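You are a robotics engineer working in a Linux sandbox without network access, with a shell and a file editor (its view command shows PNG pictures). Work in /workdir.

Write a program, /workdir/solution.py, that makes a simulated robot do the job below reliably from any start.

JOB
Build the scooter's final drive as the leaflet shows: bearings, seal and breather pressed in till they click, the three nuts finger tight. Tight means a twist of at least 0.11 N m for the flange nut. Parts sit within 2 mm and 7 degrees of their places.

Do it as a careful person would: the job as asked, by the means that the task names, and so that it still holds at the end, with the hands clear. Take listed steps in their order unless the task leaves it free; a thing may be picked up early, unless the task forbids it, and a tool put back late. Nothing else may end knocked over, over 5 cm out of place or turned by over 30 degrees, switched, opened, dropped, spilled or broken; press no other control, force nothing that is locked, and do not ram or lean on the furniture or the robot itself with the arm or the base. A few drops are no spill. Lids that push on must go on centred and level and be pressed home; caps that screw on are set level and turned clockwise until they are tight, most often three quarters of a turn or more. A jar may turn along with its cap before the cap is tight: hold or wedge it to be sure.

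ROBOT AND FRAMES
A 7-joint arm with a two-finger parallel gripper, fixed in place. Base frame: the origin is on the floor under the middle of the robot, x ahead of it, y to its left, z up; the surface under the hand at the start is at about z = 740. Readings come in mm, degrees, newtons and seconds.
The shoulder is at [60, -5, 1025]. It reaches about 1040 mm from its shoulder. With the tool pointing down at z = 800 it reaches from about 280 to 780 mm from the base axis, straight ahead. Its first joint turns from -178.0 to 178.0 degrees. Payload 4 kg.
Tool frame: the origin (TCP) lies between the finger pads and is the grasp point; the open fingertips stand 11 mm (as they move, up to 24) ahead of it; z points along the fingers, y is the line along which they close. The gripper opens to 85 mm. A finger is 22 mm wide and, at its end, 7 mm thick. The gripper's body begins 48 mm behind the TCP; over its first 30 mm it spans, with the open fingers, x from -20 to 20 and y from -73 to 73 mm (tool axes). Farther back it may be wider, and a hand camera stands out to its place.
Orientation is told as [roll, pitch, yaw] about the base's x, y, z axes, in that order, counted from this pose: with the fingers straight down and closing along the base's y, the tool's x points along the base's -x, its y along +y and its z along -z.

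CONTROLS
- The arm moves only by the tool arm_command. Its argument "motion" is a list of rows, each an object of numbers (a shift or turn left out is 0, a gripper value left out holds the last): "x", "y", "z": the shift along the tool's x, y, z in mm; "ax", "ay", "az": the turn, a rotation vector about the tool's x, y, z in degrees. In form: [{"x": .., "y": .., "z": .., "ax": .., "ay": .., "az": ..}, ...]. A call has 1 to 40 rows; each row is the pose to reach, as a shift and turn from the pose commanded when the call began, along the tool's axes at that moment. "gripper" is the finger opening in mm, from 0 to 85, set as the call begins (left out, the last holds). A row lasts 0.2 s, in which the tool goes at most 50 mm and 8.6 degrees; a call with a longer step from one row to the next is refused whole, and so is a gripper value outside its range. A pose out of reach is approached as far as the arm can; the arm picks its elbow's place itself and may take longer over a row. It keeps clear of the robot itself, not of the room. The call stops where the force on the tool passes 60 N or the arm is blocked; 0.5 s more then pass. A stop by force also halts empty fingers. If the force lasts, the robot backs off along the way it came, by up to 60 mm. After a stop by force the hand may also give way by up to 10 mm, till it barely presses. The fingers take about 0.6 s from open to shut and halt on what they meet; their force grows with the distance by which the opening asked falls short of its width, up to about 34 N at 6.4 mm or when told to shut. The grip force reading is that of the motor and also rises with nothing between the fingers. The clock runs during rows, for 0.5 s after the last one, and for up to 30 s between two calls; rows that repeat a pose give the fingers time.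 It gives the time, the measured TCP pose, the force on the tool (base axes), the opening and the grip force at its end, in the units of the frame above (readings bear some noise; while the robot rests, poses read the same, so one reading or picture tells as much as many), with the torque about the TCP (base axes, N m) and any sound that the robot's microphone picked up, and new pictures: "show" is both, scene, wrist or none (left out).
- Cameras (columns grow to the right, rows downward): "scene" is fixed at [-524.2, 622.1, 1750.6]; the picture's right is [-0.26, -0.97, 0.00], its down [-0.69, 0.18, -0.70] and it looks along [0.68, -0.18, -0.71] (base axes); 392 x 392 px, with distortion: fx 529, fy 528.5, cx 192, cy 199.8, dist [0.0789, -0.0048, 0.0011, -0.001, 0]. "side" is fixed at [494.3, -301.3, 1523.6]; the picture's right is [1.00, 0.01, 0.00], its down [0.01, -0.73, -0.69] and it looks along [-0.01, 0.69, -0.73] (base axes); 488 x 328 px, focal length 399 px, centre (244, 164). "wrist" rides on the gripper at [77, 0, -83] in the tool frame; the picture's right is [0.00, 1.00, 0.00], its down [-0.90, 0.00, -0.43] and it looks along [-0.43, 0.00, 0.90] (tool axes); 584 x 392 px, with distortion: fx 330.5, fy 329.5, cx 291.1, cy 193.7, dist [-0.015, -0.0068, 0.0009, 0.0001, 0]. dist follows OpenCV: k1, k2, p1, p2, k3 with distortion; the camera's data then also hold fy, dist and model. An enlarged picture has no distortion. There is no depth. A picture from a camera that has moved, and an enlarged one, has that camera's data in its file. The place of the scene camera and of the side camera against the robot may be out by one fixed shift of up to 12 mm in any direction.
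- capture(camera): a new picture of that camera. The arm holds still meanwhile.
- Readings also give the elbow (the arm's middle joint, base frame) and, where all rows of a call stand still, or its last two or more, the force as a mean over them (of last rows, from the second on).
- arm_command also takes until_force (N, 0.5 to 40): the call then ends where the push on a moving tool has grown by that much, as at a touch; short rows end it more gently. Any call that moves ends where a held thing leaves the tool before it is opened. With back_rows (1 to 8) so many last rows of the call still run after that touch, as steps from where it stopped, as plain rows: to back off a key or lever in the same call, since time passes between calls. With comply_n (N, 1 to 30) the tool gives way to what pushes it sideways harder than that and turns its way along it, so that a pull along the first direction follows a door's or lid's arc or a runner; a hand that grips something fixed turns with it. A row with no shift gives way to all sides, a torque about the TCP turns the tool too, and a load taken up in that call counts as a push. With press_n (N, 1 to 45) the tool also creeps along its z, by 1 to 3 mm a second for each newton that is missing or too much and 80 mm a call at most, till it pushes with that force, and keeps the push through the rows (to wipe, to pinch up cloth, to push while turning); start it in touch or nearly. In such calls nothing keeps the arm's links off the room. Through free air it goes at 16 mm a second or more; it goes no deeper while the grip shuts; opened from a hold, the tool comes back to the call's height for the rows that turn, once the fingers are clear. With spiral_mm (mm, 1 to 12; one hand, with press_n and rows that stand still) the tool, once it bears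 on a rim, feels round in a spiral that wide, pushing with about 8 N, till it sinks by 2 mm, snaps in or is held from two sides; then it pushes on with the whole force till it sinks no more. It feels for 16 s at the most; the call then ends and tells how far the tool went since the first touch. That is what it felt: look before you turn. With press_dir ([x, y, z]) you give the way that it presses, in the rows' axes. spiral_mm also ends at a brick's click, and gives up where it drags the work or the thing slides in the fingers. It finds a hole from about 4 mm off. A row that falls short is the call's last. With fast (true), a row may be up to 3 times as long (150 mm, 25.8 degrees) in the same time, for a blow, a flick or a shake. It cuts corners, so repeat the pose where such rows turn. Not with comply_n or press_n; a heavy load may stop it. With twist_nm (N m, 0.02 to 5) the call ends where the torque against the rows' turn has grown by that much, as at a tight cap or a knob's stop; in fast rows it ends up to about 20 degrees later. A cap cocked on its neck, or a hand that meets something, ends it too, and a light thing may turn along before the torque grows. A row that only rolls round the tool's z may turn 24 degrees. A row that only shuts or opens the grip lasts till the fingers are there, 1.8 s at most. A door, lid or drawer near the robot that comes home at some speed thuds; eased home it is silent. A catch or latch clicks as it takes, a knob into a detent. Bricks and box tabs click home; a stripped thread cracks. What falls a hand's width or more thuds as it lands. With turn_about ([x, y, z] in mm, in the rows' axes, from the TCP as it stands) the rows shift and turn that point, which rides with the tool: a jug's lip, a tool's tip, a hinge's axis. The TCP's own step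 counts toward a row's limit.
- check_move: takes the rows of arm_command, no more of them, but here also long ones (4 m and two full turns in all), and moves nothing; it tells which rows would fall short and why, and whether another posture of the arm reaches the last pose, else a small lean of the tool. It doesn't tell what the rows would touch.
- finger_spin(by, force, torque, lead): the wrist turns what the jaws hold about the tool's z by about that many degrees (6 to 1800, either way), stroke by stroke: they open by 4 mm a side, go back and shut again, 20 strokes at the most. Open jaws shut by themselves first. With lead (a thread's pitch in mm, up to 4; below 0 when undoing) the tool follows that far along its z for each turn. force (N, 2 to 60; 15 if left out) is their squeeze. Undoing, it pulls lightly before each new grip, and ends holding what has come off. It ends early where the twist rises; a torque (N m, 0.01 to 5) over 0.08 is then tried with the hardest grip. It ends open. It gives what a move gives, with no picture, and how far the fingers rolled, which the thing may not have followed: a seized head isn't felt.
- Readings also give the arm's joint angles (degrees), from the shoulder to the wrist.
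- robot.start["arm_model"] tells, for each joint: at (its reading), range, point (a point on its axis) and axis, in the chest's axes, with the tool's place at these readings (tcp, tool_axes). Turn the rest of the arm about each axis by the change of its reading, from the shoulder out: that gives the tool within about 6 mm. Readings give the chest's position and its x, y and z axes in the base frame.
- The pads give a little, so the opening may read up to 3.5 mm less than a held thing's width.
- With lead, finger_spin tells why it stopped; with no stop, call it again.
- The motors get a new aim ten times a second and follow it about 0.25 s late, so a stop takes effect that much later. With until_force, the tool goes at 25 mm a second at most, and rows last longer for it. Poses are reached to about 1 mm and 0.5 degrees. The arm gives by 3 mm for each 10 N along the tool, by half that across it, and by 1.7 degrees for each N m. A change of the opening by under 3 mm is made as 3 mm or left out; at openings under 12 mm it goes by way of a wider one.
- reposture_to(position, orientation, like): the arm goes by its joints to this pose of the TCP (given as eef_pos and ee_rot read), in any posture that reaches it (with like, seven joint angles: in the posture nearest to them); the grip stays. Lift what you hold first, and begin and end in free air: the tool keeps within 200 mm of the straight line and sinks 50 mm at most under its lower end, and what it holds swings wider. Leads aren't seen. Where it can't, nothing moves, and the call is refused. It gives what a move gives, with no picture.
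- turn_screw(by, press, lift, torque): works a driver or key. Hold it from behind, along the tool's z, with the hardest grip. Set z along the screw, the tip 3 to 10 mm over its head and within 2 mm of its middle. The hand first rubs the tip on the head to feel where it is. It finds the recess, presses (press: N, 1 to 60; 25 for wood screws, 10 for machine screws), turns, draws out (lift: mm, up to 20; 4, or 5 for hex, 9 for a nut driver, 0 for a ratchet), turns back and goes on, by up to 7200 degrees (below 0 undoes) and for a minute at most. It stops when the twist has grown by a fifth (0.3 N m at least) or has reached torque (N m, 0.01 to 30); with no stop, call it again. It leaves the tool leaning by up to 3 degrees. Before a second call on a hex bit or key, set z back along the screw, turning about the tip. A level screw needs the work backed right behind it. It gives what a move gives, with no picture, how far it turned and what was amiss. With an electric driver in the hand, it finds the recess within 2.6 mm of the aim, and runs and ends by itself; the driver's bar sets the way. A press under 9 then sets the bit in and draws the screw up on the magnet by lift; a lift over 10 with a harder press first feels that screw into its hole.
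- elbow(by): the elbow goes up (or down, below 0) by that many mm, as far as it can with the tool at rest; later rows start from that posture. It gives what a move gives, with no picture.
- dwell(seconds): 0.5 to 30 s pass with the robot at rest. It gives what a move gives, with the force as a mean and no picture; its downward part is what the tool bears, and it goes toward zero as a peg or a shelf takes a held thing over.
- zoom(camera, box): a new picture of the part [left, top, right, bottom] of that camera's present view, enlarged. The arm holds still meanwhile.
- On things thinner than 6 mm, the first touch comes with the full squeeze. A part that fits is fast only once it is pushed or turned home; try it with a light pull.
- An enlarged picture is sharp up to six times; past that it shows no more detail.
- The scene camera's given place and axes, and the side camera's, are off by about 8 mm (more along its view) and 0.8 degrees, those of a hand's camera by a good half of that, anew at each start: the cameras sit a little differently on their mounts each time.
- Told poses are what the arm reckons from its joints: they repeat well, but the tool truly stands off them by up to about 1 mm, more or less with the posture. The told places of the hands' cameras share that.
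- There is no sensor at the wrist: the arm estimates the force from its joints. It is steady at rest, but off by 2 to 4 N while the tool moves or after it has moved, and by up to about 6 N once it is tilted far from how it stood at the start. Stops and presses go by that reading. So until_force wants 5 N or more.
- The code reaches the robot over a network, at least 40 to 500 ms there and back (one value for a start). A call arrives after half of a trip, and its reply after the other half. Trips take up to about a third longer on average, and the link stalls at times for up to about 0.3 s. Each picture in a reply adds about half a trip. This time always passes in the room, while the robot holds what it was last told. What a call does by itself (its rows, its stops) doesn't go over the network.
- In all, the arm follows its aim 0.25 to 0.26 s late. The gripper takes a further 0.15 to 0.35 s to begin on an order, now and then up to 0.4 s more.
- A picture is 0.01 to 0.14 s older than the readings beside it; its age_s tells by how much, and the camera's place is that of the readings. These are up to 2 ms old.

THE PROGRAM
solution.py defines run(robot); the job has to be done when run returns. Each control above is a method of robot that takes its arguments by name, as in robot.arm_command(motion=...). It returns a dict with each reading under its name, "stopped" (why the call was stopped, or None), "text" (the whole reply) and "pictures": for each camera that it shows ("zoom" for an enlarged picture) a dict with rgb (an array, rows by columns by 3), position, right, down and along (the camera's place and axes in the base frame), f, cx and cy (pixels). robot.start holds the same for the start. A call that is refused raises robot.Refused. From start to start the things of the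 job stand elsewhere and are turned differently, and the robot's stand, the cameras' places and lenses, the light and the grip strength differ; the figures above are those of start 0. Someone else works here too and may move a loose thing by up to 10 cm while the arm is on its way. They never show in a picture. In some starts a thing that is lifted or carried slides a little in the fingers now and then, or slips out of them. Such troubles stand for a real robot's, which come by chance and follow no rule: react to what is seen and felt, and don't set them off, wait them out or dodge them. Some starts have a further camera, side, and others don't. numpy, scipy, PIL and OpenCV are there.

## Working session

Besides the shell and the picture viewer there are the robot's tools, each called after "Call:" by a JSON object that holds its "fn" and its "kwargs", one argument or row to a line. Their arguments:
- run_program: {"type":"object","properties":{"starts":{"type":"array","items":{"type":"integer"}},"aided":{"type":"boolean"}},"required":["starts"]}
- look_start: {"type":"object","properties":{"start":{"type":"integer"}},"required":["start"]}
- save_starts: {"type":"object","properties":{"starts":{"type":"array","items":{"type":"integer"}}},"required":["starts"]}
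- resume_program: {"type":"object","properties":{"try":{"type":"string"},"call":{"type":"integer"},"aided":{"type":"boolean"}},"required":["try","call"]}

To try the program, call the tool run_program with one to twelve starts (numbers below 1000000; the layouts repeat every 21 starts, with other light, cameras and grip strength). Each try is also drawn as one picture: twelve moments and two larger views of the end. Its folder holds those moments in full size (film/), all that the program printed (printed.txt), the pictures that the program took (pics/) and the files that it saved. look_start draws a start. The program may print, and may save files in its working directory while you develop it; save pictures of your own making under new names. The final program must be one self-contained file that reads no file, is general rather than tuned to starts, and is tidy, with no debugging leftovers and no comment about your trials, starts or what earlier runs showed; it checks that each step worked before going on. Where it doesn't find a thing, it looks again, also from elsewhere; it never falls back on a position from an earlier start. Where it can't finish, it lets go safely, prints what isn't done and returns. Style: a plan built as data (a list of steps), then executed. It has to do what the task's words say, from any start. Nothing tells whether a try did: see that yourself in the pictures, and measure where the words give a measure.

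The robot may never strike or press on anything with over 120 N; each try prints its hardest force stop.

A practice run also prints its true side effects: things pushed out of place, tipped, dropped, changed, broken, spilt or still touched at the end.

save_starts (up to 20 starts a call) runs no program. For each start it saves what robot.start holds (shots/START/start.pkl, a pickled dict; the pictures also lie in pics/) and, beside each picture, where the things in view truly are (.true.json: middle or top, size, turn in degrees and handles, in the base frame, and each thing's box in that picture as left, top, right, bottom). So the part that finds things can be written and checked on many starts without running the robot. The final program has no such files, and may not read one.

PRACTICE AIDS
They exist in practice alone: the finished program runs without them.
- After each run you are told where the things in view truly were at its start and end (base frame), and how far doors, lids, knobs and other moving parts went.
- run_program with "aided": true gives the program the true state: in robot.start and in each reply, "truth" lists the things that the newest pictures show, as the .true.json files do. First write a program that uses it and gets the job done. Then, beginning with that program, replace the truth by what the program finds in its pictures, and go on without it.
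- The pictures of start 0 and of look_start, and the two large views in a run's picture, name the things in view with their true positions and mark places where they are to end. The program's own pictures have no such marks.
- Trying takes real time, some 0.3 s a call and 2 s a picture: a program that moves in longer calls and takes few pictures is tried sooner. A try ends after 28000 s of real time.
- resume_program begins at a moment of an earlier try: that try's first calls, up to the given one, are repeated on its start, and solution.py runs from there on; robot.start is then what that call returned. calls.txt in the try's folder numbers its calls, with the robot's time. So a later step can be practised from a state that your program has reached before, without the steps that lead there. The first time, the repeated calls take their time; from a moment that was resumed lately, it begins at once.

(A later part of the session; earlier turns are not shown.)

View /workdir/pics/all_scene_a.png

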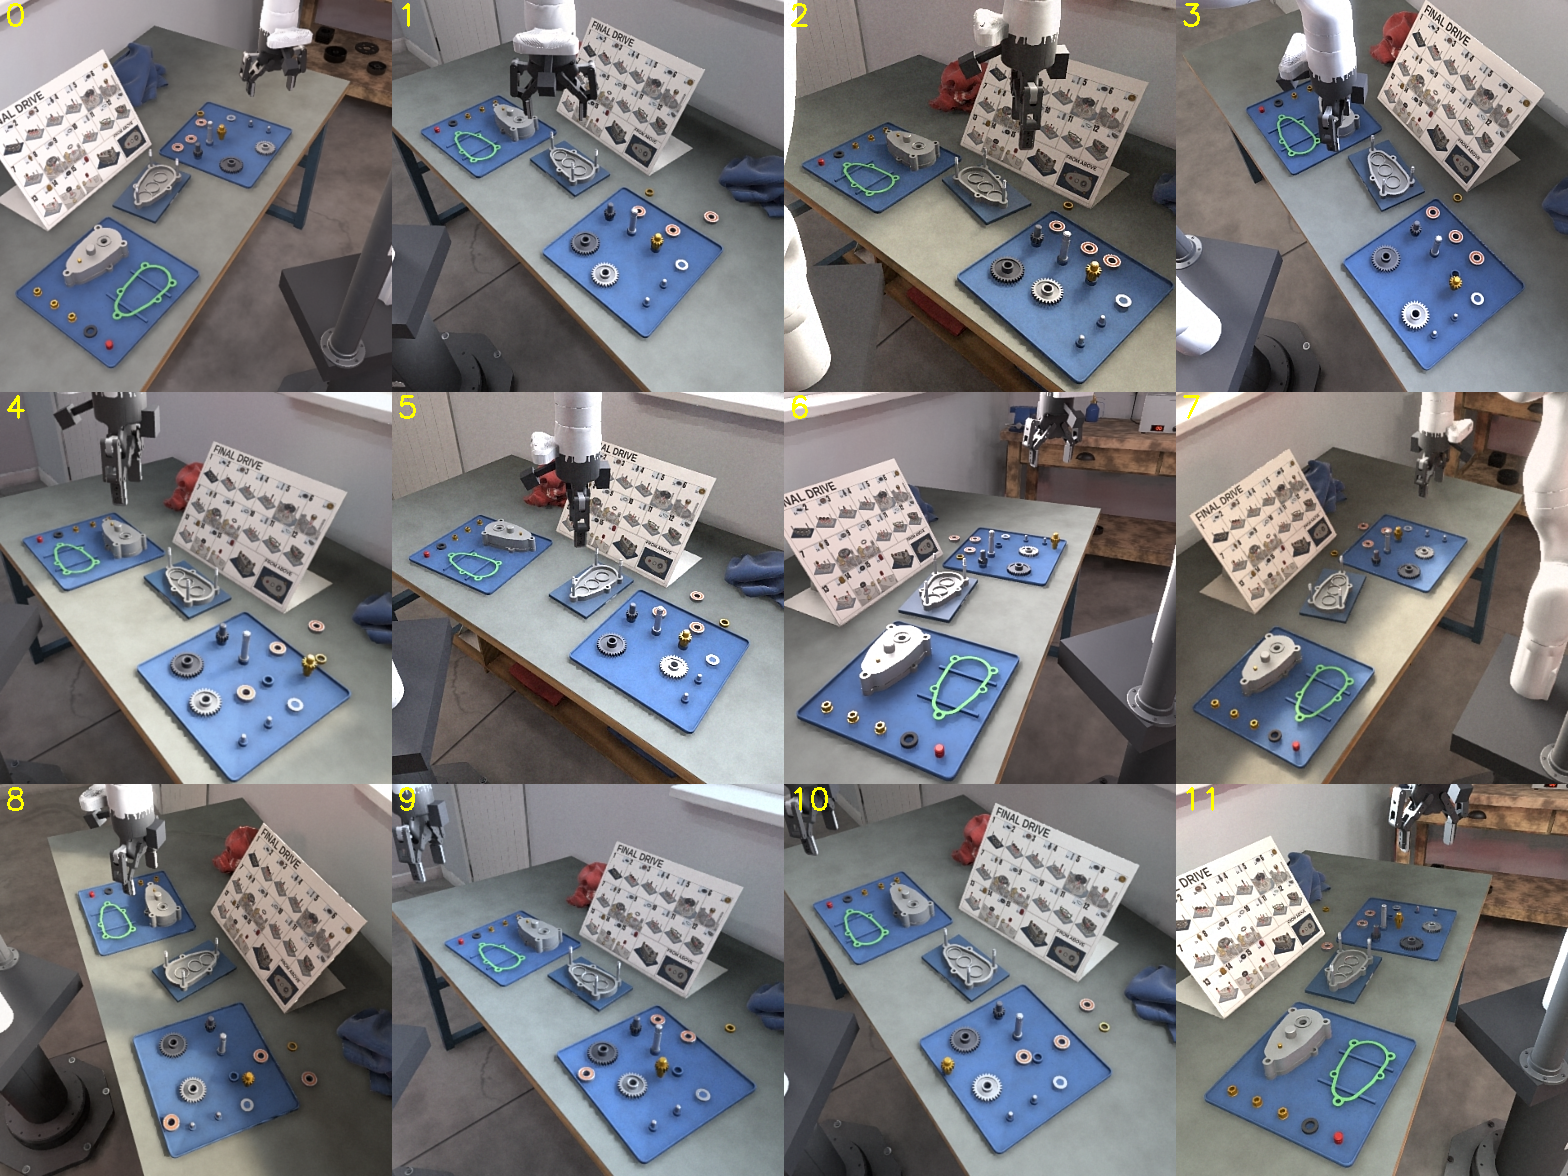

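View /workdir/pics/all_scene_b.png

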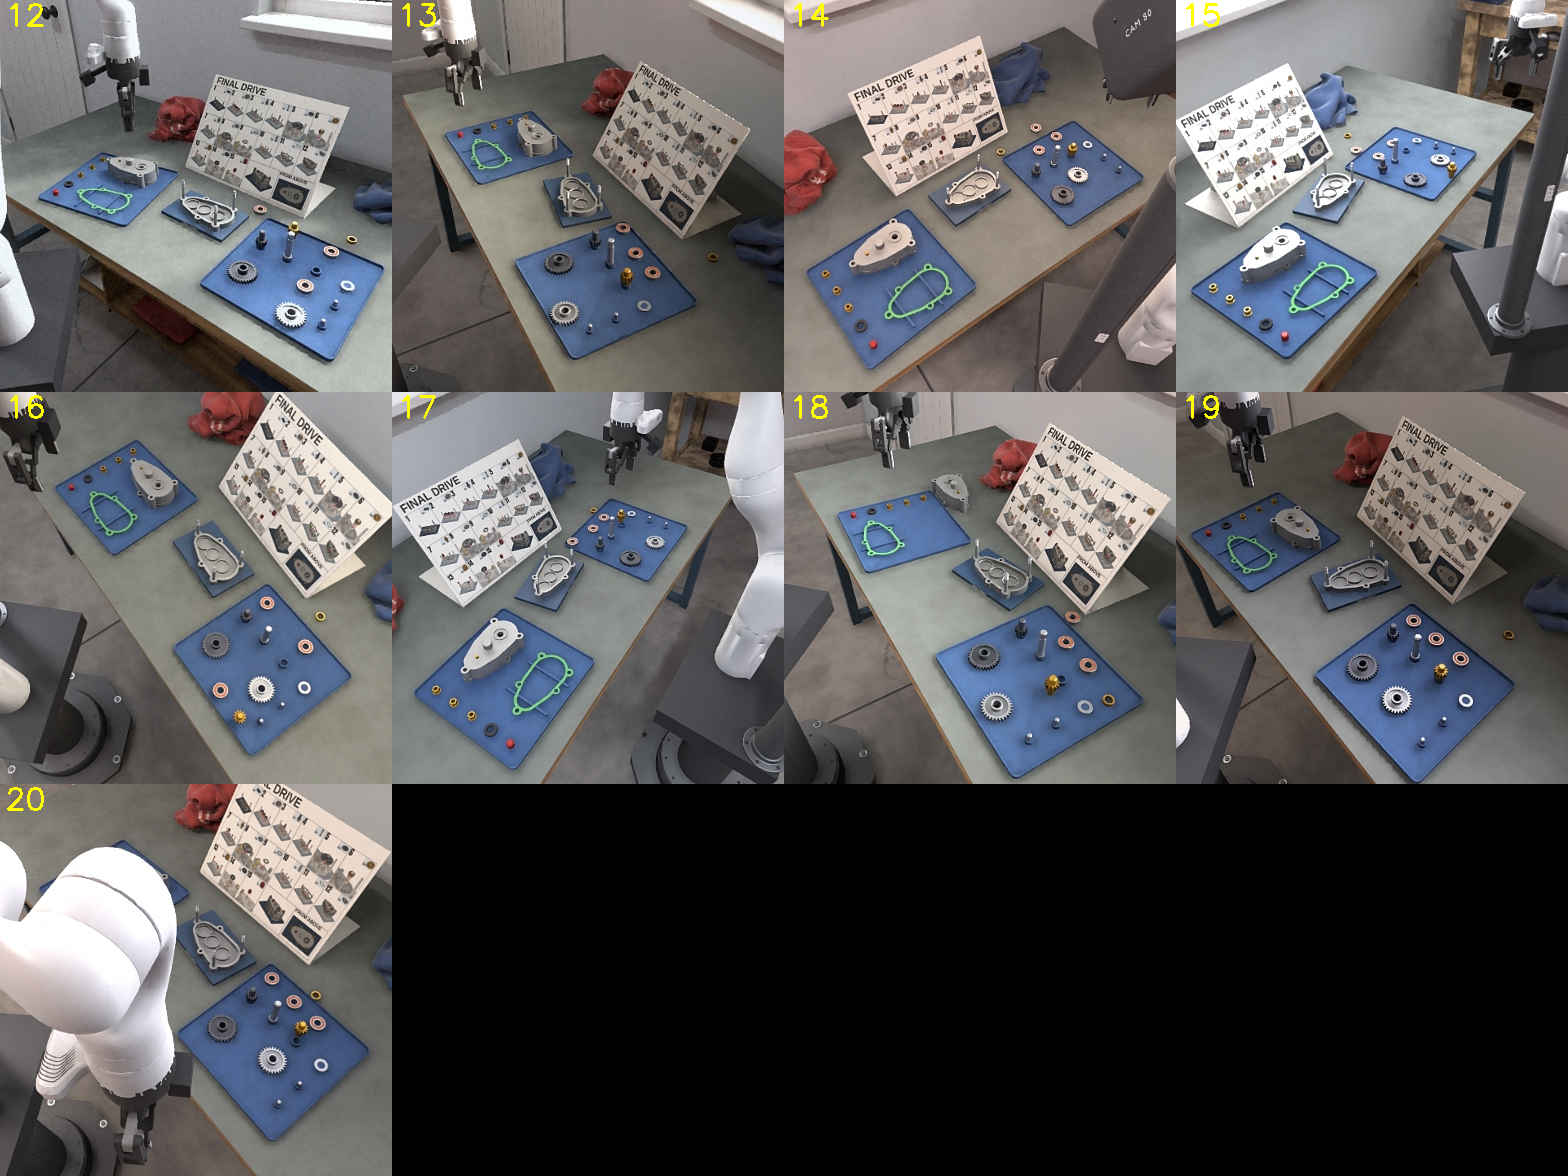

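```bash
mkdir -p /workdir/dev; cd /workdir; cat > solution.py <<'EOF'
import numpy as np, json
from scipy.spatial.transform import Rotation as Rot
R0=np.diag([-1.,1.,-1.])
def rot_of(r): return Rot.from_euler('xyz',r,degrees=True).as_matrix()@R0
def run(robot):
    s=robot.start
    print(s.get('truth'))
    robot.zoom(camera='side',box=[235,0,390,160])
    for b in ([240,0,320,70],[300,20,385,100],[235,50,315,130],[290,80,370,160]):
        r=robot.zoom(camera='side',box=b)
        print({k:(v if k!='rgb' else v.shape) for k,v in r['pictures']['zoom'].items()})
    print(r)
EOF
```

```text
(no output)
```

Call:
{"fn": "run_program", "kwargs": {
  "starts": [0],
  "aided": true
}}

```text
start 0: the program ran to its end; ended at 1 s after 5 calls; force stops 0; side effects: none; picture: runs/003_start0/film.png
truly, at the start (base frame, mm): gear case on its stand middle [498.0, 455.0, 783.0], turned -42.0 degrees; dark countershaft middle [605.0, 301.0, 770.0], turned -45.0 degrees; long output shaft middle [654.0, 251.0, 785.0], turned -45.0 degrees; golden input shaft middle [668.0, 210.0, 769.0], turned -150.0 degrees; large final gear middle [542.0, 219.0, 754.0], turned -45.0 degrees; smaller counter gear middle [587.0, 100.0, 752.0], turned 132.0 degrees; bronze collar middle [801.0, 238.0, 748.0], turned -134.0 degrees; countershaft washer middle [753.0, 152.0, 752.0], turned -45.0 degrees; case dowel middle [705.0, 104.0, 755.0], turned -45.0 degrees; case dowel middle [663.0, 62.0, 755.0], turned -45.0 degrees; green case gasket middle [177.0, 551.0, 752.0], turned -52.0 degrees; gear case cover middle [293.0, 641.0, 774.0], turned -52.0 degrees; ball bearing middle [653.0, 349.0, 749.0], turned -45.0 degrees; ball bearing middle [681.0, 301.0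, 749.0], turned 168.0 degrees; ball bearing middle [752.0, 250.0, 749.0], turned -45.0 degrees; flange nut middle [239.0, 772.0, 750.0], turned -52.0 degrees
truly, at the end (base frame, mm): gear case on its stand middle [498.0, 455.0, 783.0], turned -42.0 degrees; dark countershaft middle [605.0, 301.0, 770.0], turned -45.0 degrees; long output shaft middle [654.0, 251.0, 785.0], turned -45.0 degrees; golden input shaft middle [668.0, 210.0, 769.0], turned -150.0 degrees; large final gear middle [542.0, 219.0, 754.0], turned -45.0 degrees; smaller counter gear middle [587.0, 100.0, 752.0], turned 132.0 degrees; bronze collar middle [801.0, 238.0, 748.0], turned -134.0 degrees; countershaft washer middle [753.0, 152.0, 752.0], turned -45.0 degrees; case dowel middle [705.0, 104.0, 755.0], turned -45.0 degrees; case dowel middle [663.0, 62.0, 755.0], turned -45.0 degrees; green case gasket middle [177.0, 551.0, 752.0], turned -52.0 degrees; gear case cover middle [293.0, 641.0, 774.0], turned -52.0 degrees; ball bearing middle [653.0, 349.0, 749.0], turned -45.0 degrees; ball bearing middle [681.0, 301.0, 749.0], turned 168.0 degrees; ball bearing middle [752.0, 250.0, 749.0], turned -45.0 degrees; flange nut middle [239.0, 772.0, 750.0], turned -52.0 degrees
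2.0], 'yaw': -45.0, 'tilt': 0, 'foot_top_z': [751.0, 753.0]}, {'name': 'case dowel', 'centre': [705.0, 104.0, 755.0], 'size': [8.0, 8.0, 22.0], 'yaw': -45.0, 'tilt': 0, 'foot_top_z': [744.0, 766.0]}, {'name': 'case dowel', 'centre': [663.0, 62.0, 755.0], 'size': [8.0, 8.0, 22.0], 'yaw': -45.0, 'tilt': 0, 'foot_top_z': [744.0, 766.0]}, {'name': 'green case gasket', 'centre': [177.0, 551.0, 752.0], 'size': [170.0, 102.0, 2.0], 'yaw': -52.0, 'tilt': 0, 'foot_top_z': [751.0, 752.0]}, {'name': 'gear case cover', 'centre': [293.0, 641.0, 774.0], 'size': [170.0, 102.0, 60.0], 'yaw': -52.0, 'tilt': 0, 'foot_top_z': [744.0, 804.0]}, {'name': 'ball bearing', 'centre': [653.0, 349.0, 749.0], 'size': [35.0, 35.0, 11.0], 'yaw': -45.0, 'tilt': 0, 'foot_top_z': [744.0, 755.0]}, {'name': 'ball bearing', 'centre': [681.0, 301.0, 749.0], 'size': [35.0, 35.0, 11.0], 'yaw': 168.0, 'tilt': 0, 'foot_top_z': [744.0, 755.0]}, {'name': 'ball bearing', 'centre': [752.0, 250.0, 749.0], 'size': [35.0, 35.0, 11.0], 'yaw': -45.0, 'tilt': 0, 'foot_top_z': [744.0, 755.0]}, {'name': 'flange nut', 'centre': [239.0, 772.0, 750.0], 'size': [18.0, 18.0, 12.0], 'yaw': -52.0, 'tilt': 0, 'foot_top_z': [744.0, 756.0]}], 'pictures': {'zoom': {'position': array([ 494.3, -301.3, 1523.6]), 'right': array([0.9999, 0.0138, 0.    ]), 'down': array([ 0.0101, -0.7275, -0.686 ]), 'along': array([-0.0095,  0.6859, -0.7276]), 'f': 1637.7, 'cx': -108.6, 'cy': 344.4, 'age_s': 0.045, 'rgb': array([[[114, 100,  95],
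        [ 93,  76,  68],
        [255, 250, 240],
        ...,
        [172, 166, 167],
        [170, 162, 164],
        [167, 159, 161]],

       [[134, 121, 116],
        [173, 157, 149],
        [255, 249, 239],
        ...,
        [171, 163, 164],
        [172, 164, 164],
        [169, 164, 162]],

       [[107,  93,  88],
        [247, 230, 224],
        [255, 255, 249],
        ...,
        [172, 164, 165],
        [171, 165, 165],
        [171, 164, 164]],

       ...,

       [[153, 140, 134],
        [153, 140, 133],
        [150, 137, 130],
        ...,
        [ 74,  70,  65],
        [ 73,  69,  63],
        [ 74,  71,  65]],

       [[155, 143, 137],
        [154, 141, 134],
        [153, 139, 132],
        ...,
        [ 72,  67,  63],
        [ 72,  69,  63],
        [ 72,  69,  63]],

       [[156, 144, 136],
        [155, 141, 134],
        [154, 140, 132],
        ...,
        [ 74,  70,  65],
        [ 75,  70,  66],
        [ 72,  68,  65]]], shape=(328, 488, 3), dtype=uint8)}}}
```

```bash
cd /workdir; ls -R runs/003_start0; cat runs/003_start0/calls.txt
```

```text
runs/003_start0:
calls.txt
film
film.png
pics
printed.txt
solution.py

runs/003_start0/film:
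00_0s.png
01_0s.png
02_0s.png
03_0s.png
04_0s.png
05_0s.png
06_1s.png
07_1s.png
08_1s.png
09_1s.png
10_1s.png
11_1s.png

runs/003_start0/pics:
000_scene.json
000_scene.png
000_side.json
000_side.png
000_wrist.json
000_wrist.png
001_zoom.json
001_zoom.png
002_zoom.json
002_zoom.png
003_zoom.json
003_zoom.png
004_zoom.json
004_zoom.png
005_zoom.json
005_zoom.png
1 0.1 s zoom
2 0.3 s zoom
3 0.5 s zoom
4 0.7 s zoom
5 0.9 s zoom
```

View /workdir/runs/003_start0/film.png

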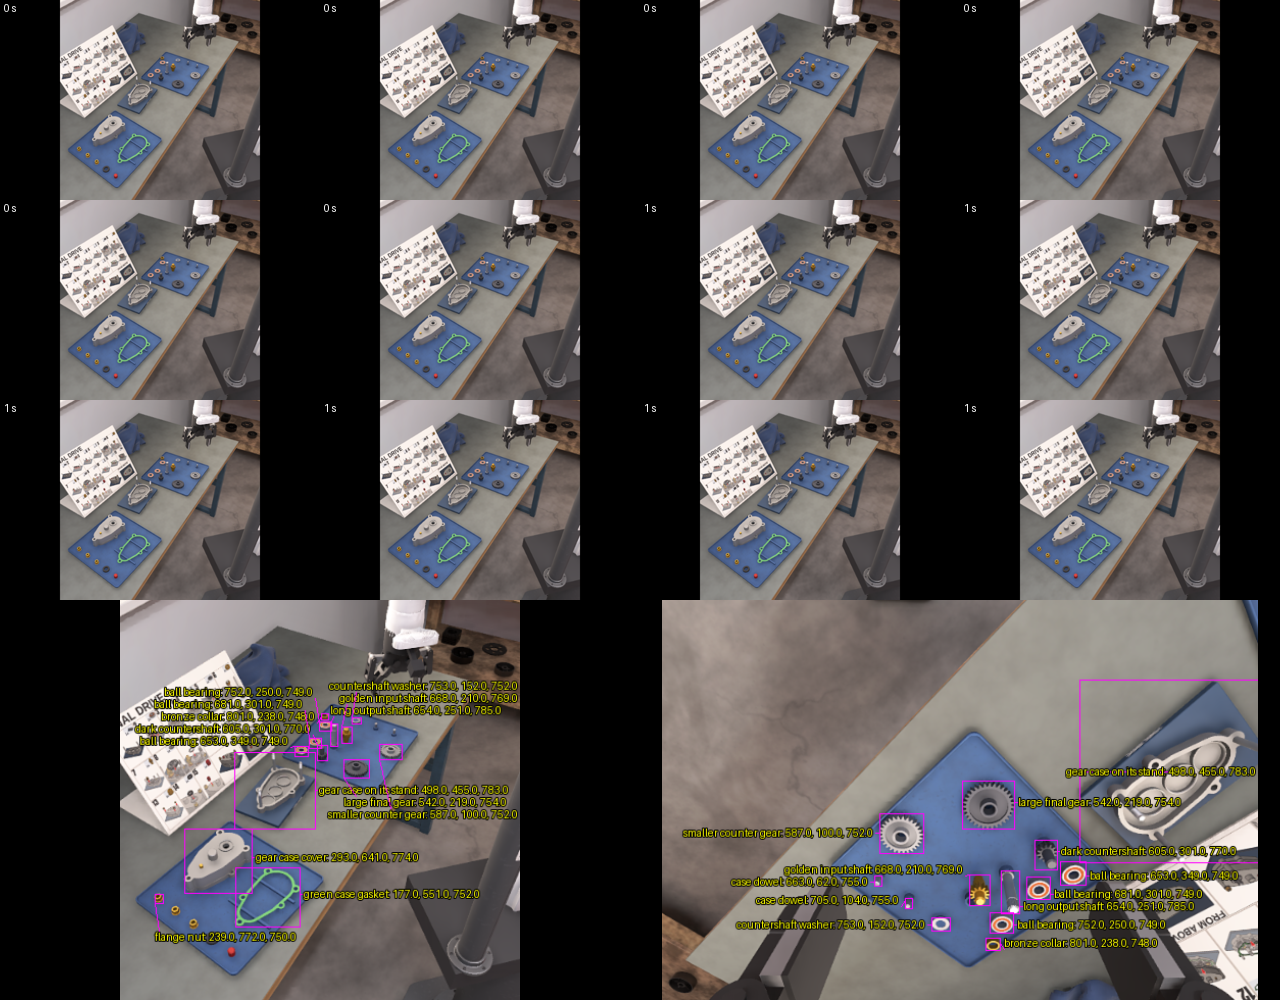

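```bash
cd /workdir; python3 -c "
import cv2,numpy as np
ims=[cv2.imread(f'runs/003_start0/pics/00{i}_zoom.png') for i in range(2,6)]
print([i.shape for i in ims])
ims=[cv2.resize(i,None,fx=1.6,fy=1.6,interpolation=cv2.INTER_CUBIC) for i in ims]
cv2.imwrite('pics/t.png',np.vstack([np.hstack(ims[:2]),np.hstack(ims[2:])]))
"; cat runs/003_start0/pics/002_zoom.json
```

```text
[(328, 488, 3), (328, 488, 3), (328, 488, 3), (328, 488, 3)]
{"position": [494.3, -301.3, 1523.6], "right": [0.9999, 0.0138, 0.0], "down": [0.0101, -0.7275, -0.686], "along": [-0.0095, 0.6859, -0.7276], "f": 1871.6, "cx": 75.3, "cy": 768.5, "age_s": 0.046}
```

View /workdir/pics/t.png

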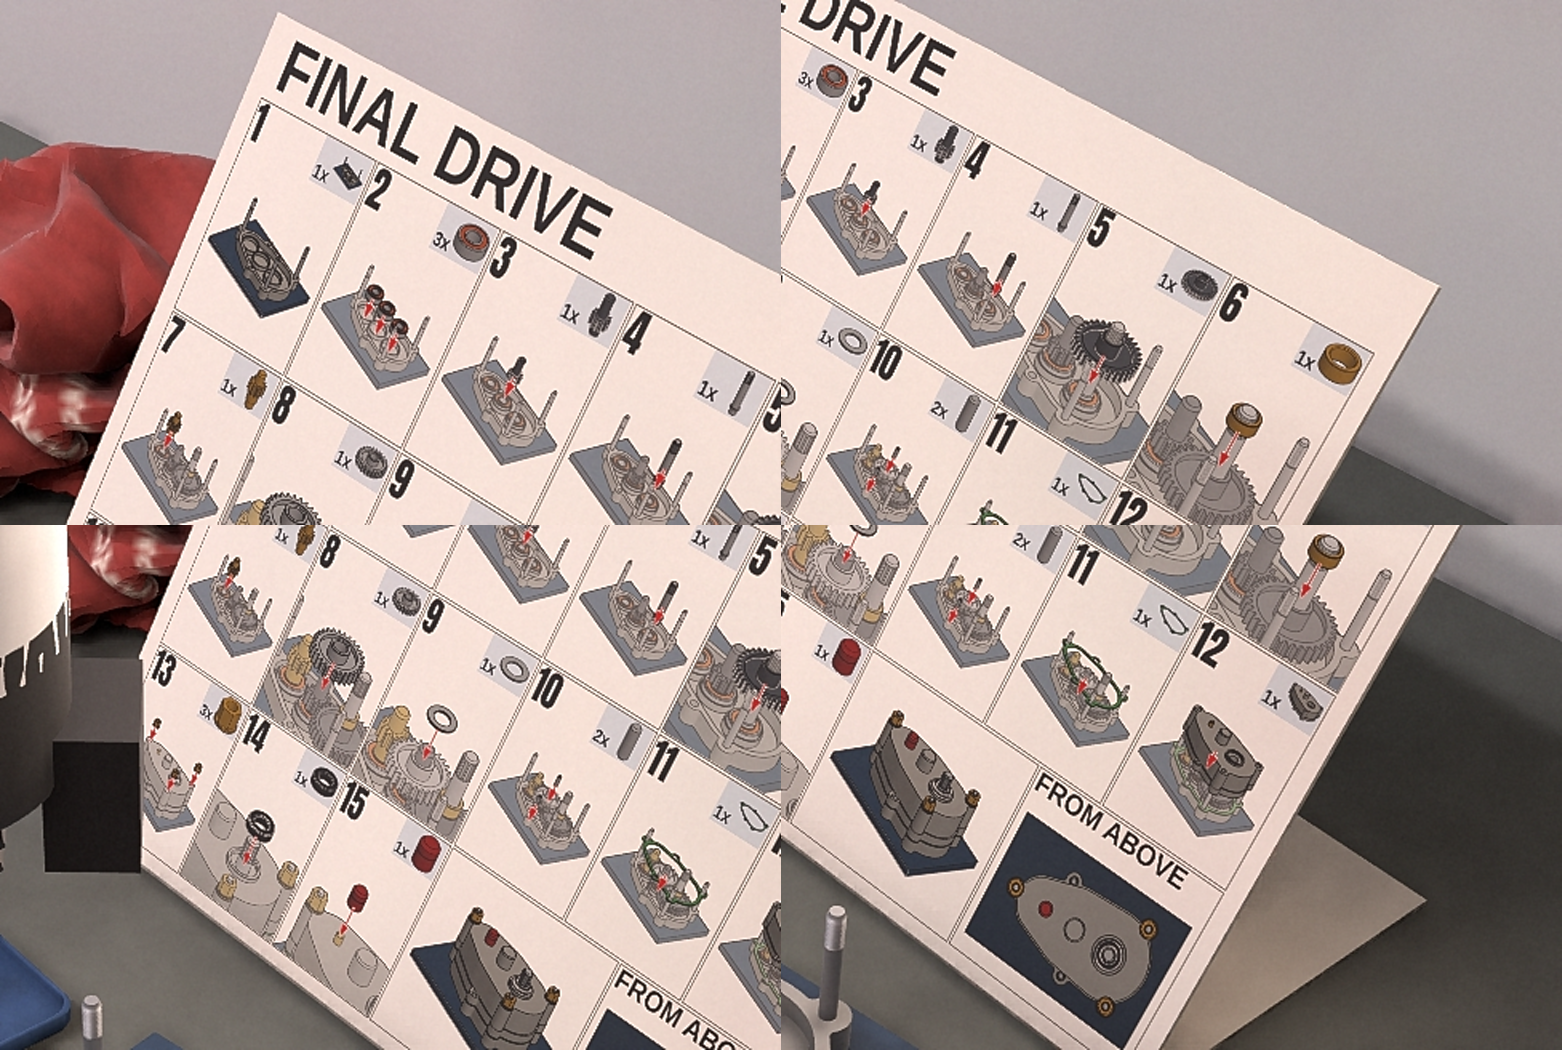

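```bash
cd /workdir; cat > dev/geo.py <<'EOF'
import numpy as np, json, cv2
def load(path):
    c=json.load(open(path+'.json'))
    for k in ('position','right','down','along'): c[k]=np.array(c[k],float)
    c['rgb']=cv2.imread(path+'.png')[...,::-1].copy()
    return c
def ray(c,uv):
    uv=np.atleast_2d(np.array(uv,float))
    K=np.array([[c['f'],0,c['cx']],[0,c.get('fy',c['f']),c['cy']],[0,0,1]])
    d=np.array(c.get('dist',[0]*5),float)
    n=cv2.undistortPoints(uv[:,None],K,d)[:,0]
    r=n[:,:1]*c['right']+n[:,1:]*c['down']+c['along']
    return r/np.linalg.norm(r,axis=1,keepdims=True)
def onz(c,uv,z):
    r=ray(c,uv); t=(z-c['position'][2])/r[:,2]
    return c['position']+r*t[:,None]
def tri(obs):
    A=np.zeros((3,3));b=np.zeros(3)
    for c,uv in obs:
        r=ray(c,uv)[0];M=np.eye(3)-np.outer(r,r);A+=M;b+=M@c['position']
    return np.linalg.solve(A,b)
def proj(c,P):
    P=np.atleast_2d(P)-c['position']
    x=P@c['right']/(P@c['along']);y=P@c['down']/(P@c['along'])
    k1,k2,p1,p2,k3=c.get('dist',[0]*5)
    r2=x*x+y*y;s=1+k1*r2+k2*r2**2+k3*r2**3
    return np.stack([(x*s+2*p1*x*y+p2*(r2+2*x*x))*c['f']+c['cx'],(y*s+p1*(r2+2*y*y)+2*p2*x*y)*c.get('fy',c['f'])+c['cy']],1)
EOF
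python3 -c "
import sys;sys.path.insert(0,'dev')
from geo import *
a=load('shots/0/pics/000_scene');b=load('shots/0/pics/000_side')
print(tri([(a,(104,50)),(b,(381,67))]), tri([(a,(150,148)),(b,(321,162))]),tri([(a,(48,230)),(b,(226,93))]))
"
```

```text
[806.82626385 515.12437214 998.2114438 ] [685.09089444 434.57413981 744.12135913] [421.96940451 743.62988785 746.64338431]
```

```bash
cd /workdir; cat > dev/base.py <<'EOF'
import numpy as np, json, pickle, cv2, time
from scipy.spatial.transform import Rotation as Rot
R0=np.diag([-1.,1.,-1.])
def rot_of(r): return Rot.from_euler('xyz',r,degrees=True).as_matrix()@R0
def rpy_of(R): return Rot.from_matrix(R@R0.T).as_euler('xyz',degrees=True)
def Rz(a): return Rot.from_euler('z',a,degrees=True).as_matrix()
def Ry(a): return Rot.from_euler('y',a,degrees=True).as_matrix()
def down(yaw,pitch=0): return Rz(yaw)@Ry(pitch)@R0
CAM=np.array([77.,0,-83]); LOOK=np.array([-0.4305,0,0.9026])
class Arm:
    def __init__(s,robot):
        s.r=robot; s.last=robot.start; s.sync(); s.n=0; s.log=[]
    def sync(s):
        s.p=np.array(s.last['eef_pos'],float); s.R=rot_of(s.last['ee_rot'])
    @property
    def pos(s): return np.array(s.last['eef_pos'],float)
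    def rows(s,p,R,step=45,ang=8,n=None):
        d=s.R.T@(np.array(p)-s.p); rv=Rot.from_matrix(s.R.T@R).as_rotvec(degrees=True)
        n=n or max(1,int(np.ceil(max(np.linalg.norm(d)/step,np.linalg.norm(rv)/ang))))
        return [dict(zip(('x','y','z','ax','ay','az'),map(float,np.r_[d,rv]*(i+1)/n))) for i in range(n)]
    def go(s,p,R=None,step=45,ang=8,hold=0,**kw):
        R=s.R if R is None else R
        rows=s.rows(p,R,step,ang); rows+=[rows[-1]]*hold
        s.last=s.r.arm_command(motion=rows,**kw)
        s.p=np.array(p,float); s.R=R
        err=np.linalg.norm(s.pos-s.p)
        if s.last['stopped'] or err>3:
            print('STOP',s.last['stopped'],'err',err,s.last['text']); s.sync()
        return s.last
    def look(s,target,dist,yaw,pitch):
        R=down(yaw,pitch)
        p=np.array(target,float)-R@(CAM+LOOK*dist)
        return s.go(p,R,hold=1)
    def zoom(s,P,half,tag=''):
        R=rot_of(s.last['ee_rot']); q=R.T@(np.array(P)-s.pos)-CAM
        z=q@LOOK; u=291.1+330.5*q[1]/z; v=193.7+329.5*(q@np.array([-0.9026,0,-0.4305]))/z
        h=330*half/z
        box=[u-h*1.49,v-h,u+h*1.49,v+h]
        box=[int(round(np.clip(b,0,m))) for b,m in zip(box,(584,392,584,392))]
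        r=s.r.zoom(camera='wrist',box=box); s.n+=1
        pic=r['pictures']['zoom']; pic['eef']=r['eef_pos']; pic['rot']=r['ee_rot']; pic['tag']=tag; pic['box']=box; pic['joints']=r['joint angles']
        s.log.append(pic); return pic
    def save(s): pickle.dump(s.log,open('log.pkl','wb'))
EOF
cat > dev/exp1.py <<'EOF'
def run(robot):
    a=Arm(robot)
    T={}
    for t in robot.start['truth']: T.setdefault(t['name'],[]).append(np.array(t['centre']))
    c=T['gear case on its stand'][0]
    # leaflet
    L=np.array([615,620,860.])
    a.go([400,400,1050],down(45))
    print(a.last['text'])
    a.look(L,380,45,-25); print(a.last['text'])
    r=robot.capture(camera='wrist'); 
    for y in (60,150,240):
        for x in (100,230,360):
            r=robot.zoom(camera='wrist',box=[x,y,x+145,y+98]); a.log.append(r['pictures']['zoom'])
    # case
    for yaw,pitch in ((48,25.5),(48,-10),(-42,0),(138,0)):
        a.go([a.p[0],a.p[1],max(a.p[2],1000)])
        a.look(c+[0,0,-15],300,yaw,pitch); print(a.last['text'])
        a.zoom(c+[0,0,-10],85,'case')
        u=Rz(-42)@np.array([1,0,0])
        for k in (-50,0,50): a.zoom(c+[0,0,-15]+u*k,40,'case')
    a.save()
EOF
cat dev/base.py dev/exp1.py > solution.py
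```

```text
(no output)
```

Call:
{"fn": "run_program", "kwargs": {
  "starts": [0],
  "aided": true
}}

```text
start 0: the program crashed; ended at 9 s after 15 calls; force stops 0; side effects: none; picture: runs/004_start0/film.png
truly, at the start (base frame, mm): gear case on its stand middle [498.0, 455.0, 783.0], turned -42.0 degrees; dark countershaft middle [605.0, 301.0, 770.0], turned -45.0 degrees; long output shaft middle [654.0, 251.0, 785.0], turned -45.0 degrees; golden input shaft middle [668.0, 210.0, 769.0], turned -150.0 degrees; large final gear middle [542.0, 219.0, 754.0], turned -45.0 degrees; smaller counter gear middle [587.0, 100.0, 752.0], turned 132.0 degrees; bronze collar middle [801.0, 238.0, 748.0], turned -134.0 degrees; countershaft washer middle [753.0, 152.0, 752.0], turned -45.0 degrees; case dowel middle [705.0, 104.0, 755.0], turned -45.0 degrees; case dowel middle [663.0, 62.0, 755.0], turned -45.0 degrees; green case gasket middle [177.0, 551.0, 752.0], turned -52.0 degrees; gear case cover middle [293.0, 641.0, 774.0], turned -52.0 degrees; ball bearing middle [653.0, 349.0, 749.0], turned -45.0 degrees; ball bearing middle [681.0, 301.0, 749.0], turned 168.0 degrees; ball bearing middle [752.0, 250.0, 749.0], turned -45.0 degrees; flange nut middle [239.0, 772.0, 750.0], turned -52.0 degrees
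truly, at the end (base frame, mm): gear case on its stand middle [498.0, 455.0, 783.0], turned -42.0 degrees; dark countershaft middle [605.0, 301.0, 770.0], turned -45.0 degrees; long output shaft middle [654.0, 251.0, 785.0], turned -45.0 degrees; golden input shaft middle [668.0, 210.0, 769.0], turned -150.0 degrees; large final gear middle [542.0, 219.0, 754.0], turned -45.0 degrees; smaller counter gear middle [587.0, 100.0, 752.0], turned 132.0 degrees; bronze collar middle [801.0, 238.0, 748.0], turned -134.0 degrees; countershaft washer middle [753.0, 152.0, 752.0], turned -45.0 degrees; green case gasket middle [177.0, 551.0, 752.0], turned -52.0 degrees; gear case cover middle [293.0, 641.0, 774.0], turned -52.0 degrees; ball bearing middle [653.0, 349.0, 749.0], turned -45.0 degrees; ball bearing middle [681.0, 301.0, 749.0], turned 168.0 degrees; ball bearing middle [752.0, 250.0, 749.0], turned -45.0 degrees; flange nut middle [239.0, 772.0, 750.0], turned -52.0 degrees; flange nut middle [196.0, 738.0, 750.0], turned -52.0 degrees; flange nut middle [153.0, 704.0, 750.0], turned -52.0 degrees
force: [-0.9, -2.1, 0.4]
torque: [0.44, -0.16, 0.29]
opening: 85.3
gripper_force: 0.1
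joint angles: [29.0, 36.1, -42.3, 63.7, 23.5, 88.2, 158.9]
elbow: [277.1, 112.0, 1366.7]
joints allow a turn about the tool's z of: [360.0, -30.0]
chest position: [-0.1, -0.1, 1024.8]
chest axes: [[1.0, 0.0001, 0.0], [-0.0001, 1.0, 0.0], [0.0, 0.0, 1.0]]
time_s: 3.7
eef_pos: [481.5, 487.4, 1059.0]
ee_rot: [-0.2, -24.7, 44.9]
contact_force: [-1.3, -1.1, 0.8]
torque: [0.32, -0.23, -0.03]
opening: 85.3
gripper_force: 0.0
joint angles: [28.7, 34.7, -40.7, 69.2, 32.3, 60.9, 155.1]
elbow: [271.1, 106.9, 1373.1]
joints allow a turn about the tool's z of: [360.0, -30.0]
chest position: [-0.1, -0.1, 1024.8]
chest axes: [[1.0, 0.0, 0.0], [0.0, 1.0, 0.0], [0.0, 0.0, 1.0]]
STOP None err 46.29281264701296 time_s: 8.4
eef_pos: [503.6, 483.0, 1002.9]
ee_rot: [-0.3, 3.5, 46.6]
contact_force: [0.4, -2.7, -0.3]
torque: [0.76, 0.12, 0.22]
opening: 85.3
gripper_force: 0.1
joint angles: [45.3, 65.4, -45.3, 7.5, 43.3, 112.7, 175.8]
elbow: [332.9, 265.1, 1203.8]
out of reach, approached as far as the arm can: row 5 (row 5: joint 7 at its end (1 is at the shoulder); short by 16.0 mm and 8.0 degrees)
joints allow a turn about the tool's z of: [350.0, 0.0]
chest position: [-0.1, -0.1, 1024.8]
chest axes: [[1.0, 0.0, 0.0], [0.0, 1.0, 0.0], [0.0, 0.0, 1.0]]
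time_s: 8.4
eef_pos: [503.6, 483.0, 1002.9]
ee_rot: [-0.3, 3.5, 46.6]
contact_force: [0.4, -2.7, -0.3]
torque: [0.76, 0.12, 0.22]
opening: 85.3
gripper_force: 0.1
joint angles: [45.3, 65.4, -45.3, 7.5, 43.3, 112.7, 175.8]
elbow: [332.9, 265.1, 1203.8]
out of reach, approached as far as the arm can: row 5 (row 5: joint 7 at its end (1 is at the shoulder); short by 16.0 mm and 8.0 degrees)
joints allow a turn about the tool's z of: [350.0, 0.0]
chest position: [-0.1, -0.1, 1024.8]
chest axes: [[1.0, 0.0, 0.0], [0.0, 1.0, 0.0], [0.0, 0.0, 1.0]]
Traceback (most recent call last):
  File "solution.py", line 62, in run
    a.zoom(c+[0,0,-10],85,'case')
    ~~~~~~^^^^^^^^^^^^^^^^^^^^^^^
  File "solution.py", line 41, in zoom
    pic=r['pictures']['zoom']; pic['eef']=r['eef_pos']; pic['rot']=r['ee_rot']; pic['tag']=tag; pic['box']=box; pic['joints']=r['joint angles']
                                          ~^^^^^^^^^^^
KeyError: 'eef_pos'
```

```bash
cd /workdir; cat > dev/base.py <<'EOF'
import numpy as np, json, pickle, cv2, time
from scipy.spatial.transform import Rotation as Rot
R0=np.diag([-1.,1.,-1.])
def rot_of(r): return Rot.from_euler('xyz',r,degrees=True).as_matrix()@R0
def rpy_of(R): return Rot.from_matrix(R@R0.T).as_euler('xyz',degrees=True)
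def Rz(a): return Rot.from_euler('z',a,degrees=True).as_matrix()
def Ry(a): return Rot.from_euler('y',a,degrees=True).as_matrix()
def down(yaw,pitch=0): return Rz(yaw)@Ry(pitch)@R0
def azim(p): return np.degrees(np.arctan2(p[1],p[0]-60))
def wrap(a): return (a+180)%360-180
CAM=np.array([77.,0,-83]); LOOK=np.array([-0.4305,0,0.9026])
class Arm:
    def __init__(s,robot):
        s.r=robot; s.last=robot.start; s.sync(); s.n=0; s.log=[]
    def sync(s):
        s.p=np.array(s.last['eef_pos'],float); s.R=rot_of(s.last['ee_rot'])
        r=s.last['ee_rot']; s.pitch=r[1]
        guess=s.last['joint angles'][6]-180+azim(s.p)
        s.yaw=guess+wrap(r[2]-guess)
    @property
    def pos(s): return np.array(s.last['eef_pos'],float)
    def go(s,p,yaw=None,pitch=None,step=45,ang=8,hold=0,**kw):
        p=np.array(p,float)
        if yaw is None: yaw=s.yaw
        else: yaw=azim(p)-180+wrap(yaw-azim(p)+180)
        pitch=s.pitch if pitch is None else pitch
        n=max(1,int(np.ceil(max(np.linalg.norm(p-s.p)/step,np.hypot(yaw-s.yaw,pitch-s.pitch)/ang))))
        W=[(s.p+(p-s.p)*t,s.yaw+(yaw-s.yaw)*t,s.pitch+(pitch-s.pitch)*t) for t in np.arange(1,n+1)/n]
        W+=[W[-1]]*hold
        while W:
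            k=20 if len(W)>22 and n>20 else len(W)
            w,W=W[:k],W[k:]
            rows=[dict(zip(('x','y','z','ax','ay','az'),map(float,np.r_[s.R.T@(q-s.p),Rot.from_matrix(s.R.T@down(y,t)).as_rotvec(degrees=True)]))) for q,y,t in w]
            s.last=s.r.arm_command(motion=rows,**kw)
            s.p,s.yaw,s.pitch=w[-1]; s.R=down(s.yaw,s.pitch)
            err=np.linalg.norm(s.pos-s.p)
            if s.last['stopped'] or err>3:
                print('STOP',s.last['stopped'],'err',err,s.last['text']); s.sync(); break
        return s.last
    def look(s,target,dist,yaw,pitch):
        R=down(yaw,pitch)
        p=np.array(target,float)-R@(CAM+LOOK*dist)
        r=s.go(p,yaw,pitch,hold=1)
        print('look',np.round(p,1),round(yaw),pitch,'->',r['eef_pos'],r['ee_rot'],r['joint angles'],r['contact_force'])
        return r
    def zoom(s,P,half,tag=''):
        R=rot_of(s.last['ee_rot']); q=R.T@(np.array(P)-s.pos)-CAM
        z=q@LOOK; u=291.1+330.5*q[1]/z; v=193.7+329.5*(q@np.array([-0.9026,0,-0.4305]))/z
        h=330*half/z
        box=[u-h*1.49,v-h,u+h*1.49,v+h]
        box=[int(round(np.clip(b,0,m))) for b,m in zip(box,(584,392,584,392))]
        return s.zbox(box,tag)
    def zbox(s,box,tag=''):
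        r=s.r.zoom(camera='wrist',box=box); s.n+=1
        pic=r['pictures']['zoom']; pic['eef']=s.last['eef_pos']; pic['rot']=s.last['ee_rot']; pic['tag']=tag; pic['box']=box; pic['joints']=s.last['joint angles']; pic['truth']=r.get('truth'); pic['opening']=s.last['opening']
        s.log.append(pic); return pic
    def save(s): pickle.dump(s.log,open('log.pkl','wb'))
EOF
cat > dev/exp1.py <<'EOF'
def run(robot):
    a=Arm(robot)
    try: main(robot,a)
    finally: a.save()
def main(robot,a):
    T={}
    for t in robot.start['truth']: T.setdefault(t['name'],[]).append(np.array(t['centre']))
    c=T['gear case on its stand'][0]
    az=azim(c)
    a.go([420,380,1050],az-90)
    for yaw,pitch in ((az-90,0),(az-180,25.5),(az-180,-10),(az-270,0)):
        a.look(c+[0,0,-15],260,yaw,pitch)
        a.zoom(c+[0,0,-10],85,'case')
        u=Rz(-42)@np.array([1,0,0])
        for k in (-45,0,45): a.zoom(c+[0,0,-15]+u*k,45,'case')
    # left mat
    cov=T['gear case cover'][0]; gas=T['green case gasket'][0]; nut=T['flange nut'][0]
    v=Rz(-52)@np.array([0,-1,0])
    small=[nut+v*55*i for i in range(5)]
    mid=(cov+gas)/2+Rz(-52)@np.array([-40,0,0])
    az=azim(mid)
    for yaw,pitch in ((az-270,0),(az-180,25.5),(az-90,0)):
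        a.look(mid,330,yaw,pitch)
        a.zoom(cov,75,'cover'); a.zoom(gas,75,'gasket')
        for i in (0,3,4): a.zoom(small[i],25,'small%d'%i)
    mid=np.array([660,200,750.]); az=azim(mid)
    a.go([450,400,1050],azim([450,400])-90,0)
    for yaw,pitch in ((az-90,0),(az-180,25.5),(az-180,-15)):
        a.look(mid,300 if pitch>=0 else 260,yaw,pitch)
        for n,h in (('dark countershaft',35),('long output shaft',50),('golden input shaft',35),('large final gear',42),('smaller counter gear',40),('bronze collar',20),('countershaft washer',22),('case dowel',20),('ball bearing',25)):
            try: a.zoom(T[n][0],h,n)
            except robot.Refused as e: print(n,e)
EOF
cat dev/base.py dev/exp1.py > solution.py
```

```text
(no output)
```

Call:
{"fn": "run_program", "kwargs": {
  "starts": [0],
  "aided": true
}}

```text
start 0: the program ran to its end; ended at 43 s after 70 calls; force stops 0; side effects: none; picture: runs/005_start0/film.png
truly, at the start (base frame, mm): gear case on its stand middle [498.0, 455.0, 783.0], turned -42.0 degrees; dark countershaft middle [605.0, 301.0, 770.0], turned -45.0 degrees; long output shaft middle [654.0, 251.0, 785.0], turned -45.0 degrees; golden input shaft middle [668.0, 210.0, 769.0], turned -150.0 degrees; large final gear middle [542.0, 219.0, 754.0], turned -45.0 degrees; smaller counter gear middle [587.0, 100.0, 752.0], turned 132.0 degrees; bronze collar middle [801.0, 238.0, 748.0], turned -134.0 degrees; countershaft washer middle [753.0, 152.0, 752.0], turned -45.0 degrees; case dowel middle [705.0, 104.0, 755.0], turned -45.0 degrees; case dowel middle [663.0, 62.0, 755.0], turned -45.0 degrees; green case gasket middle [177.0, 551.0, 752.0], turned -52.0 degrees; gear case cover middle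 [293.0, 641.0, 774.0], turned -52.0 degrees; ball bearing middle [653.0, 349.0, 749.0], turned -45.0 degrees; ball bearing middle [681.0, 301.0, 749.0], turned 168.0 degrees; ball bearing middle [752.0, 250.0, 749.0], turned -45.0 degrees; flange nut middle [239.0, 772.0, 750.0], turned -52.0 degrees
truly, at the end (base frame, mm): gear case on its stand middle [498.0, 455.0, 783.0], turned -42.0 degrees; dark countershaft middle [605.0, 301.0, 770.0], turned -45.0 degrees; long output shaft middle [654.0, 251.0, 785.0], turned -45.0 degrees; golden input shaft middle [668.0, 210.0, 769.0], turned -150.0 degrees; large final gear middle [542.0, 219.0, 754.0], turned -45.0 degrees; smaller counter gear middle [587.0, 100.0, 752.0], turned 132.0 degrees; bronze collar middle [801.0, 238.0, 748.0], turned -134.0 degrees; countershaft washer middle [753.0, 152.0, 752.0], turned -45.0 degrees; case dowel middle [705.0, 104.0, 755.0], turned -45.0 degrees; case dowel middle [663.0, 62.0, 755.0], turned -45.0 degrees; green case gasket middle [177.0, 551.0, 752.0], turned -52.0 degrees; gear case cover middle [293.0, 641.0, 774.0], turned -52.0 degrees; ball bearing middle [653.0, 349.0, 749.0], turned -45.0 degrees; ball bearing middle [681.0, 301.0, 749.0], turned 168.0 degrees; ball bearing middle [752.0, 250.0, 749.0], turned -45.0 degrees; flange nut middle [239.0, 772.0, 750.0], turned -52.0 degrees
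1, 0.1, -44.0] [43.1, 51.8, -16.0, 50.4, 12.7, 79.2, 80.4] [-1.0, -0.6, 0.6]
look [474.6 430.7 919.9] -134 25.5 -> [474.1, 430.8, 920.1] [-0.2, 25.6, -134.0] [49.8, 30.3, 5.9, 96.7, -7.5, 27.7, 6.5] [-0.6, -1.6, 2.0]
STOP None err 14.601389011099691 time_s: 10.8
eef_pos: [530.3, 488.0, 912.3]
ee_rot: [0.0, -4.6, -133.8]
contact_force: [0.6, -0.2, 0.4]
torque: [0.3, 0.15, 0.17]
opening: 85.3
gripper_force: 0.1
joint angles: [46.9, 68.0, 7.9, 14.9, -7.2, 101.8, 1.4]
elbow: [330.9, 280.9, 1182.0]
out of reach, approached as far as the arm can: row 5 (row 5: the arm is stretched; short by 14.0 mm and 5.0 degrees)
joints allow a turn about the tool's z of: [180.0, -170.0]
chest position: [-0.1, -0.1, 1024.8]
chest axes: [[1.0, 0.0, 0.0], [0.0, 1.0, 0.0], [0.0, 0.0, 1.0]]
look [540.1 498.8 911.3] -134 -10 -> [530.3, 488.0, 912.3] [0.0, -4.6, -133.8] [46.9, 68.0, 7.9, 14.9, -7.2, 101.8, 1.4] [0.6, -0.2, 0.4]
look [523.2 430.8 919.7] -224 0 -> [522.8, 431.6, 920.5] [0.1, 0.1, 135.8] [51.2, 51.2, 21.5, 51.4, -16.8, 80.0, -78.4] [-0.4, -1.5, 1.2]
look [273.6 612.4 977.9] -193 0 -> [273.4, 613.1, 978.7] [-0.1, 0.0, 166.4] [75.4, 52.7, 16.4, 36.4, -13.0, 92.0, -79.3] [-1.4, -0.8, 1.1]
look [202.5 594.7 984.9] -103 25.5 -> [202.9, 596.1, 985.8] [0.0, 25.6, -103.6] [74.7, 27.6, -2.7, 87.5, 2.3, 39.3, -1.9] [-0.7, -0.3, 1.8]
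look [147.1 642.7 977.9] -13 0 -> [147.8, 644.0, 978.5] [0.0, 0.2, -13.6] [76.2, 54.4, -22.0, 34.8, 17.6, 92.7, 77.9] [-1.7, -0.2, 0.5]
look [643.5 249.5 937.8] -72 0 -> [642.6, 249.7, 937.7] [-0.1, -0.3, -71.5] [19.9, 50.8, -8.9, 47.9, 7.2, 81.9, 81.8] [0.1, -0.7, 0.3]
look [628.  189.3 941.9] -162 25.5 -> [627.3, 189.0, 943.4] [-0.2, 25.4, -161.9] [25.2, 28.6, 10.3, 94.7, -10.3, 31.9, 8.5] [-0.7, -0.9, 0.7]
STOP None err 28.838411274037696 time_s: 41.4
eef_pos: [704.5, 214.9, 899.8]
ee_rot: [0.1, -5.8, -161.7]
contact_force: [-1.2, -0.9, 0.0]
torque: [0.51, -0.02, 0.0]
opening: 85.3
gripper_force: 0.1
joint angles: [18.9, 72.4, 9.0, 7.1, -8.6, 106.3, 0.6]
elbow: [441.9, 125.1, 1151.0]
out of reach, approached as far as the arm can: row 5 (row 5: the arm is stretched; short by 8.0 mm and 3.0 degrees)
joints allow a turn about the tool's z of: [170.0, -170.0]
chest position: [-0.1, -0.1, 1024.8]
chest axes: [[1.0, 0.0, 0.0], [0.0, 1.0, 0.0], [0.0, 0.0, 1.0]]
look [729.3 223.1 887.5] -162 -15 -> [704.5, 214.9, 899.8] [0.1, -5.8, -161.7] [18.9, 72.4, 9.0, 7.1, -8.6, 106.3, 0.6] [-1.2, -0.9, 0.0]
bronze collar the box must be [left, top, right, bottom]
```

```bash
cd /workdir; python3 -c "
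import cv2,numpy as np,glob
fs=sorted(glob.glob('runs/004_start0/pics/*zoom.png'))[:9]
ims=[cv2.rotate(cv2.imread(f),cv2.ROTATE_180) for f in fs][::-1]
print([i.shape for i in ims])
cv2.imwrite('pics/t.png',np.vstack([np.hstack(ims[r*3:r*3+3]) for r in range(3)]))
"
```

```text
[(391, 584, 3), (391, 584, 3), (391, 584, 3), (391, 584, 3), (391, 584, 3), (391, 584, 3), (391, 584, 3), (391, 584, 3), (391, 584, 3)]
```

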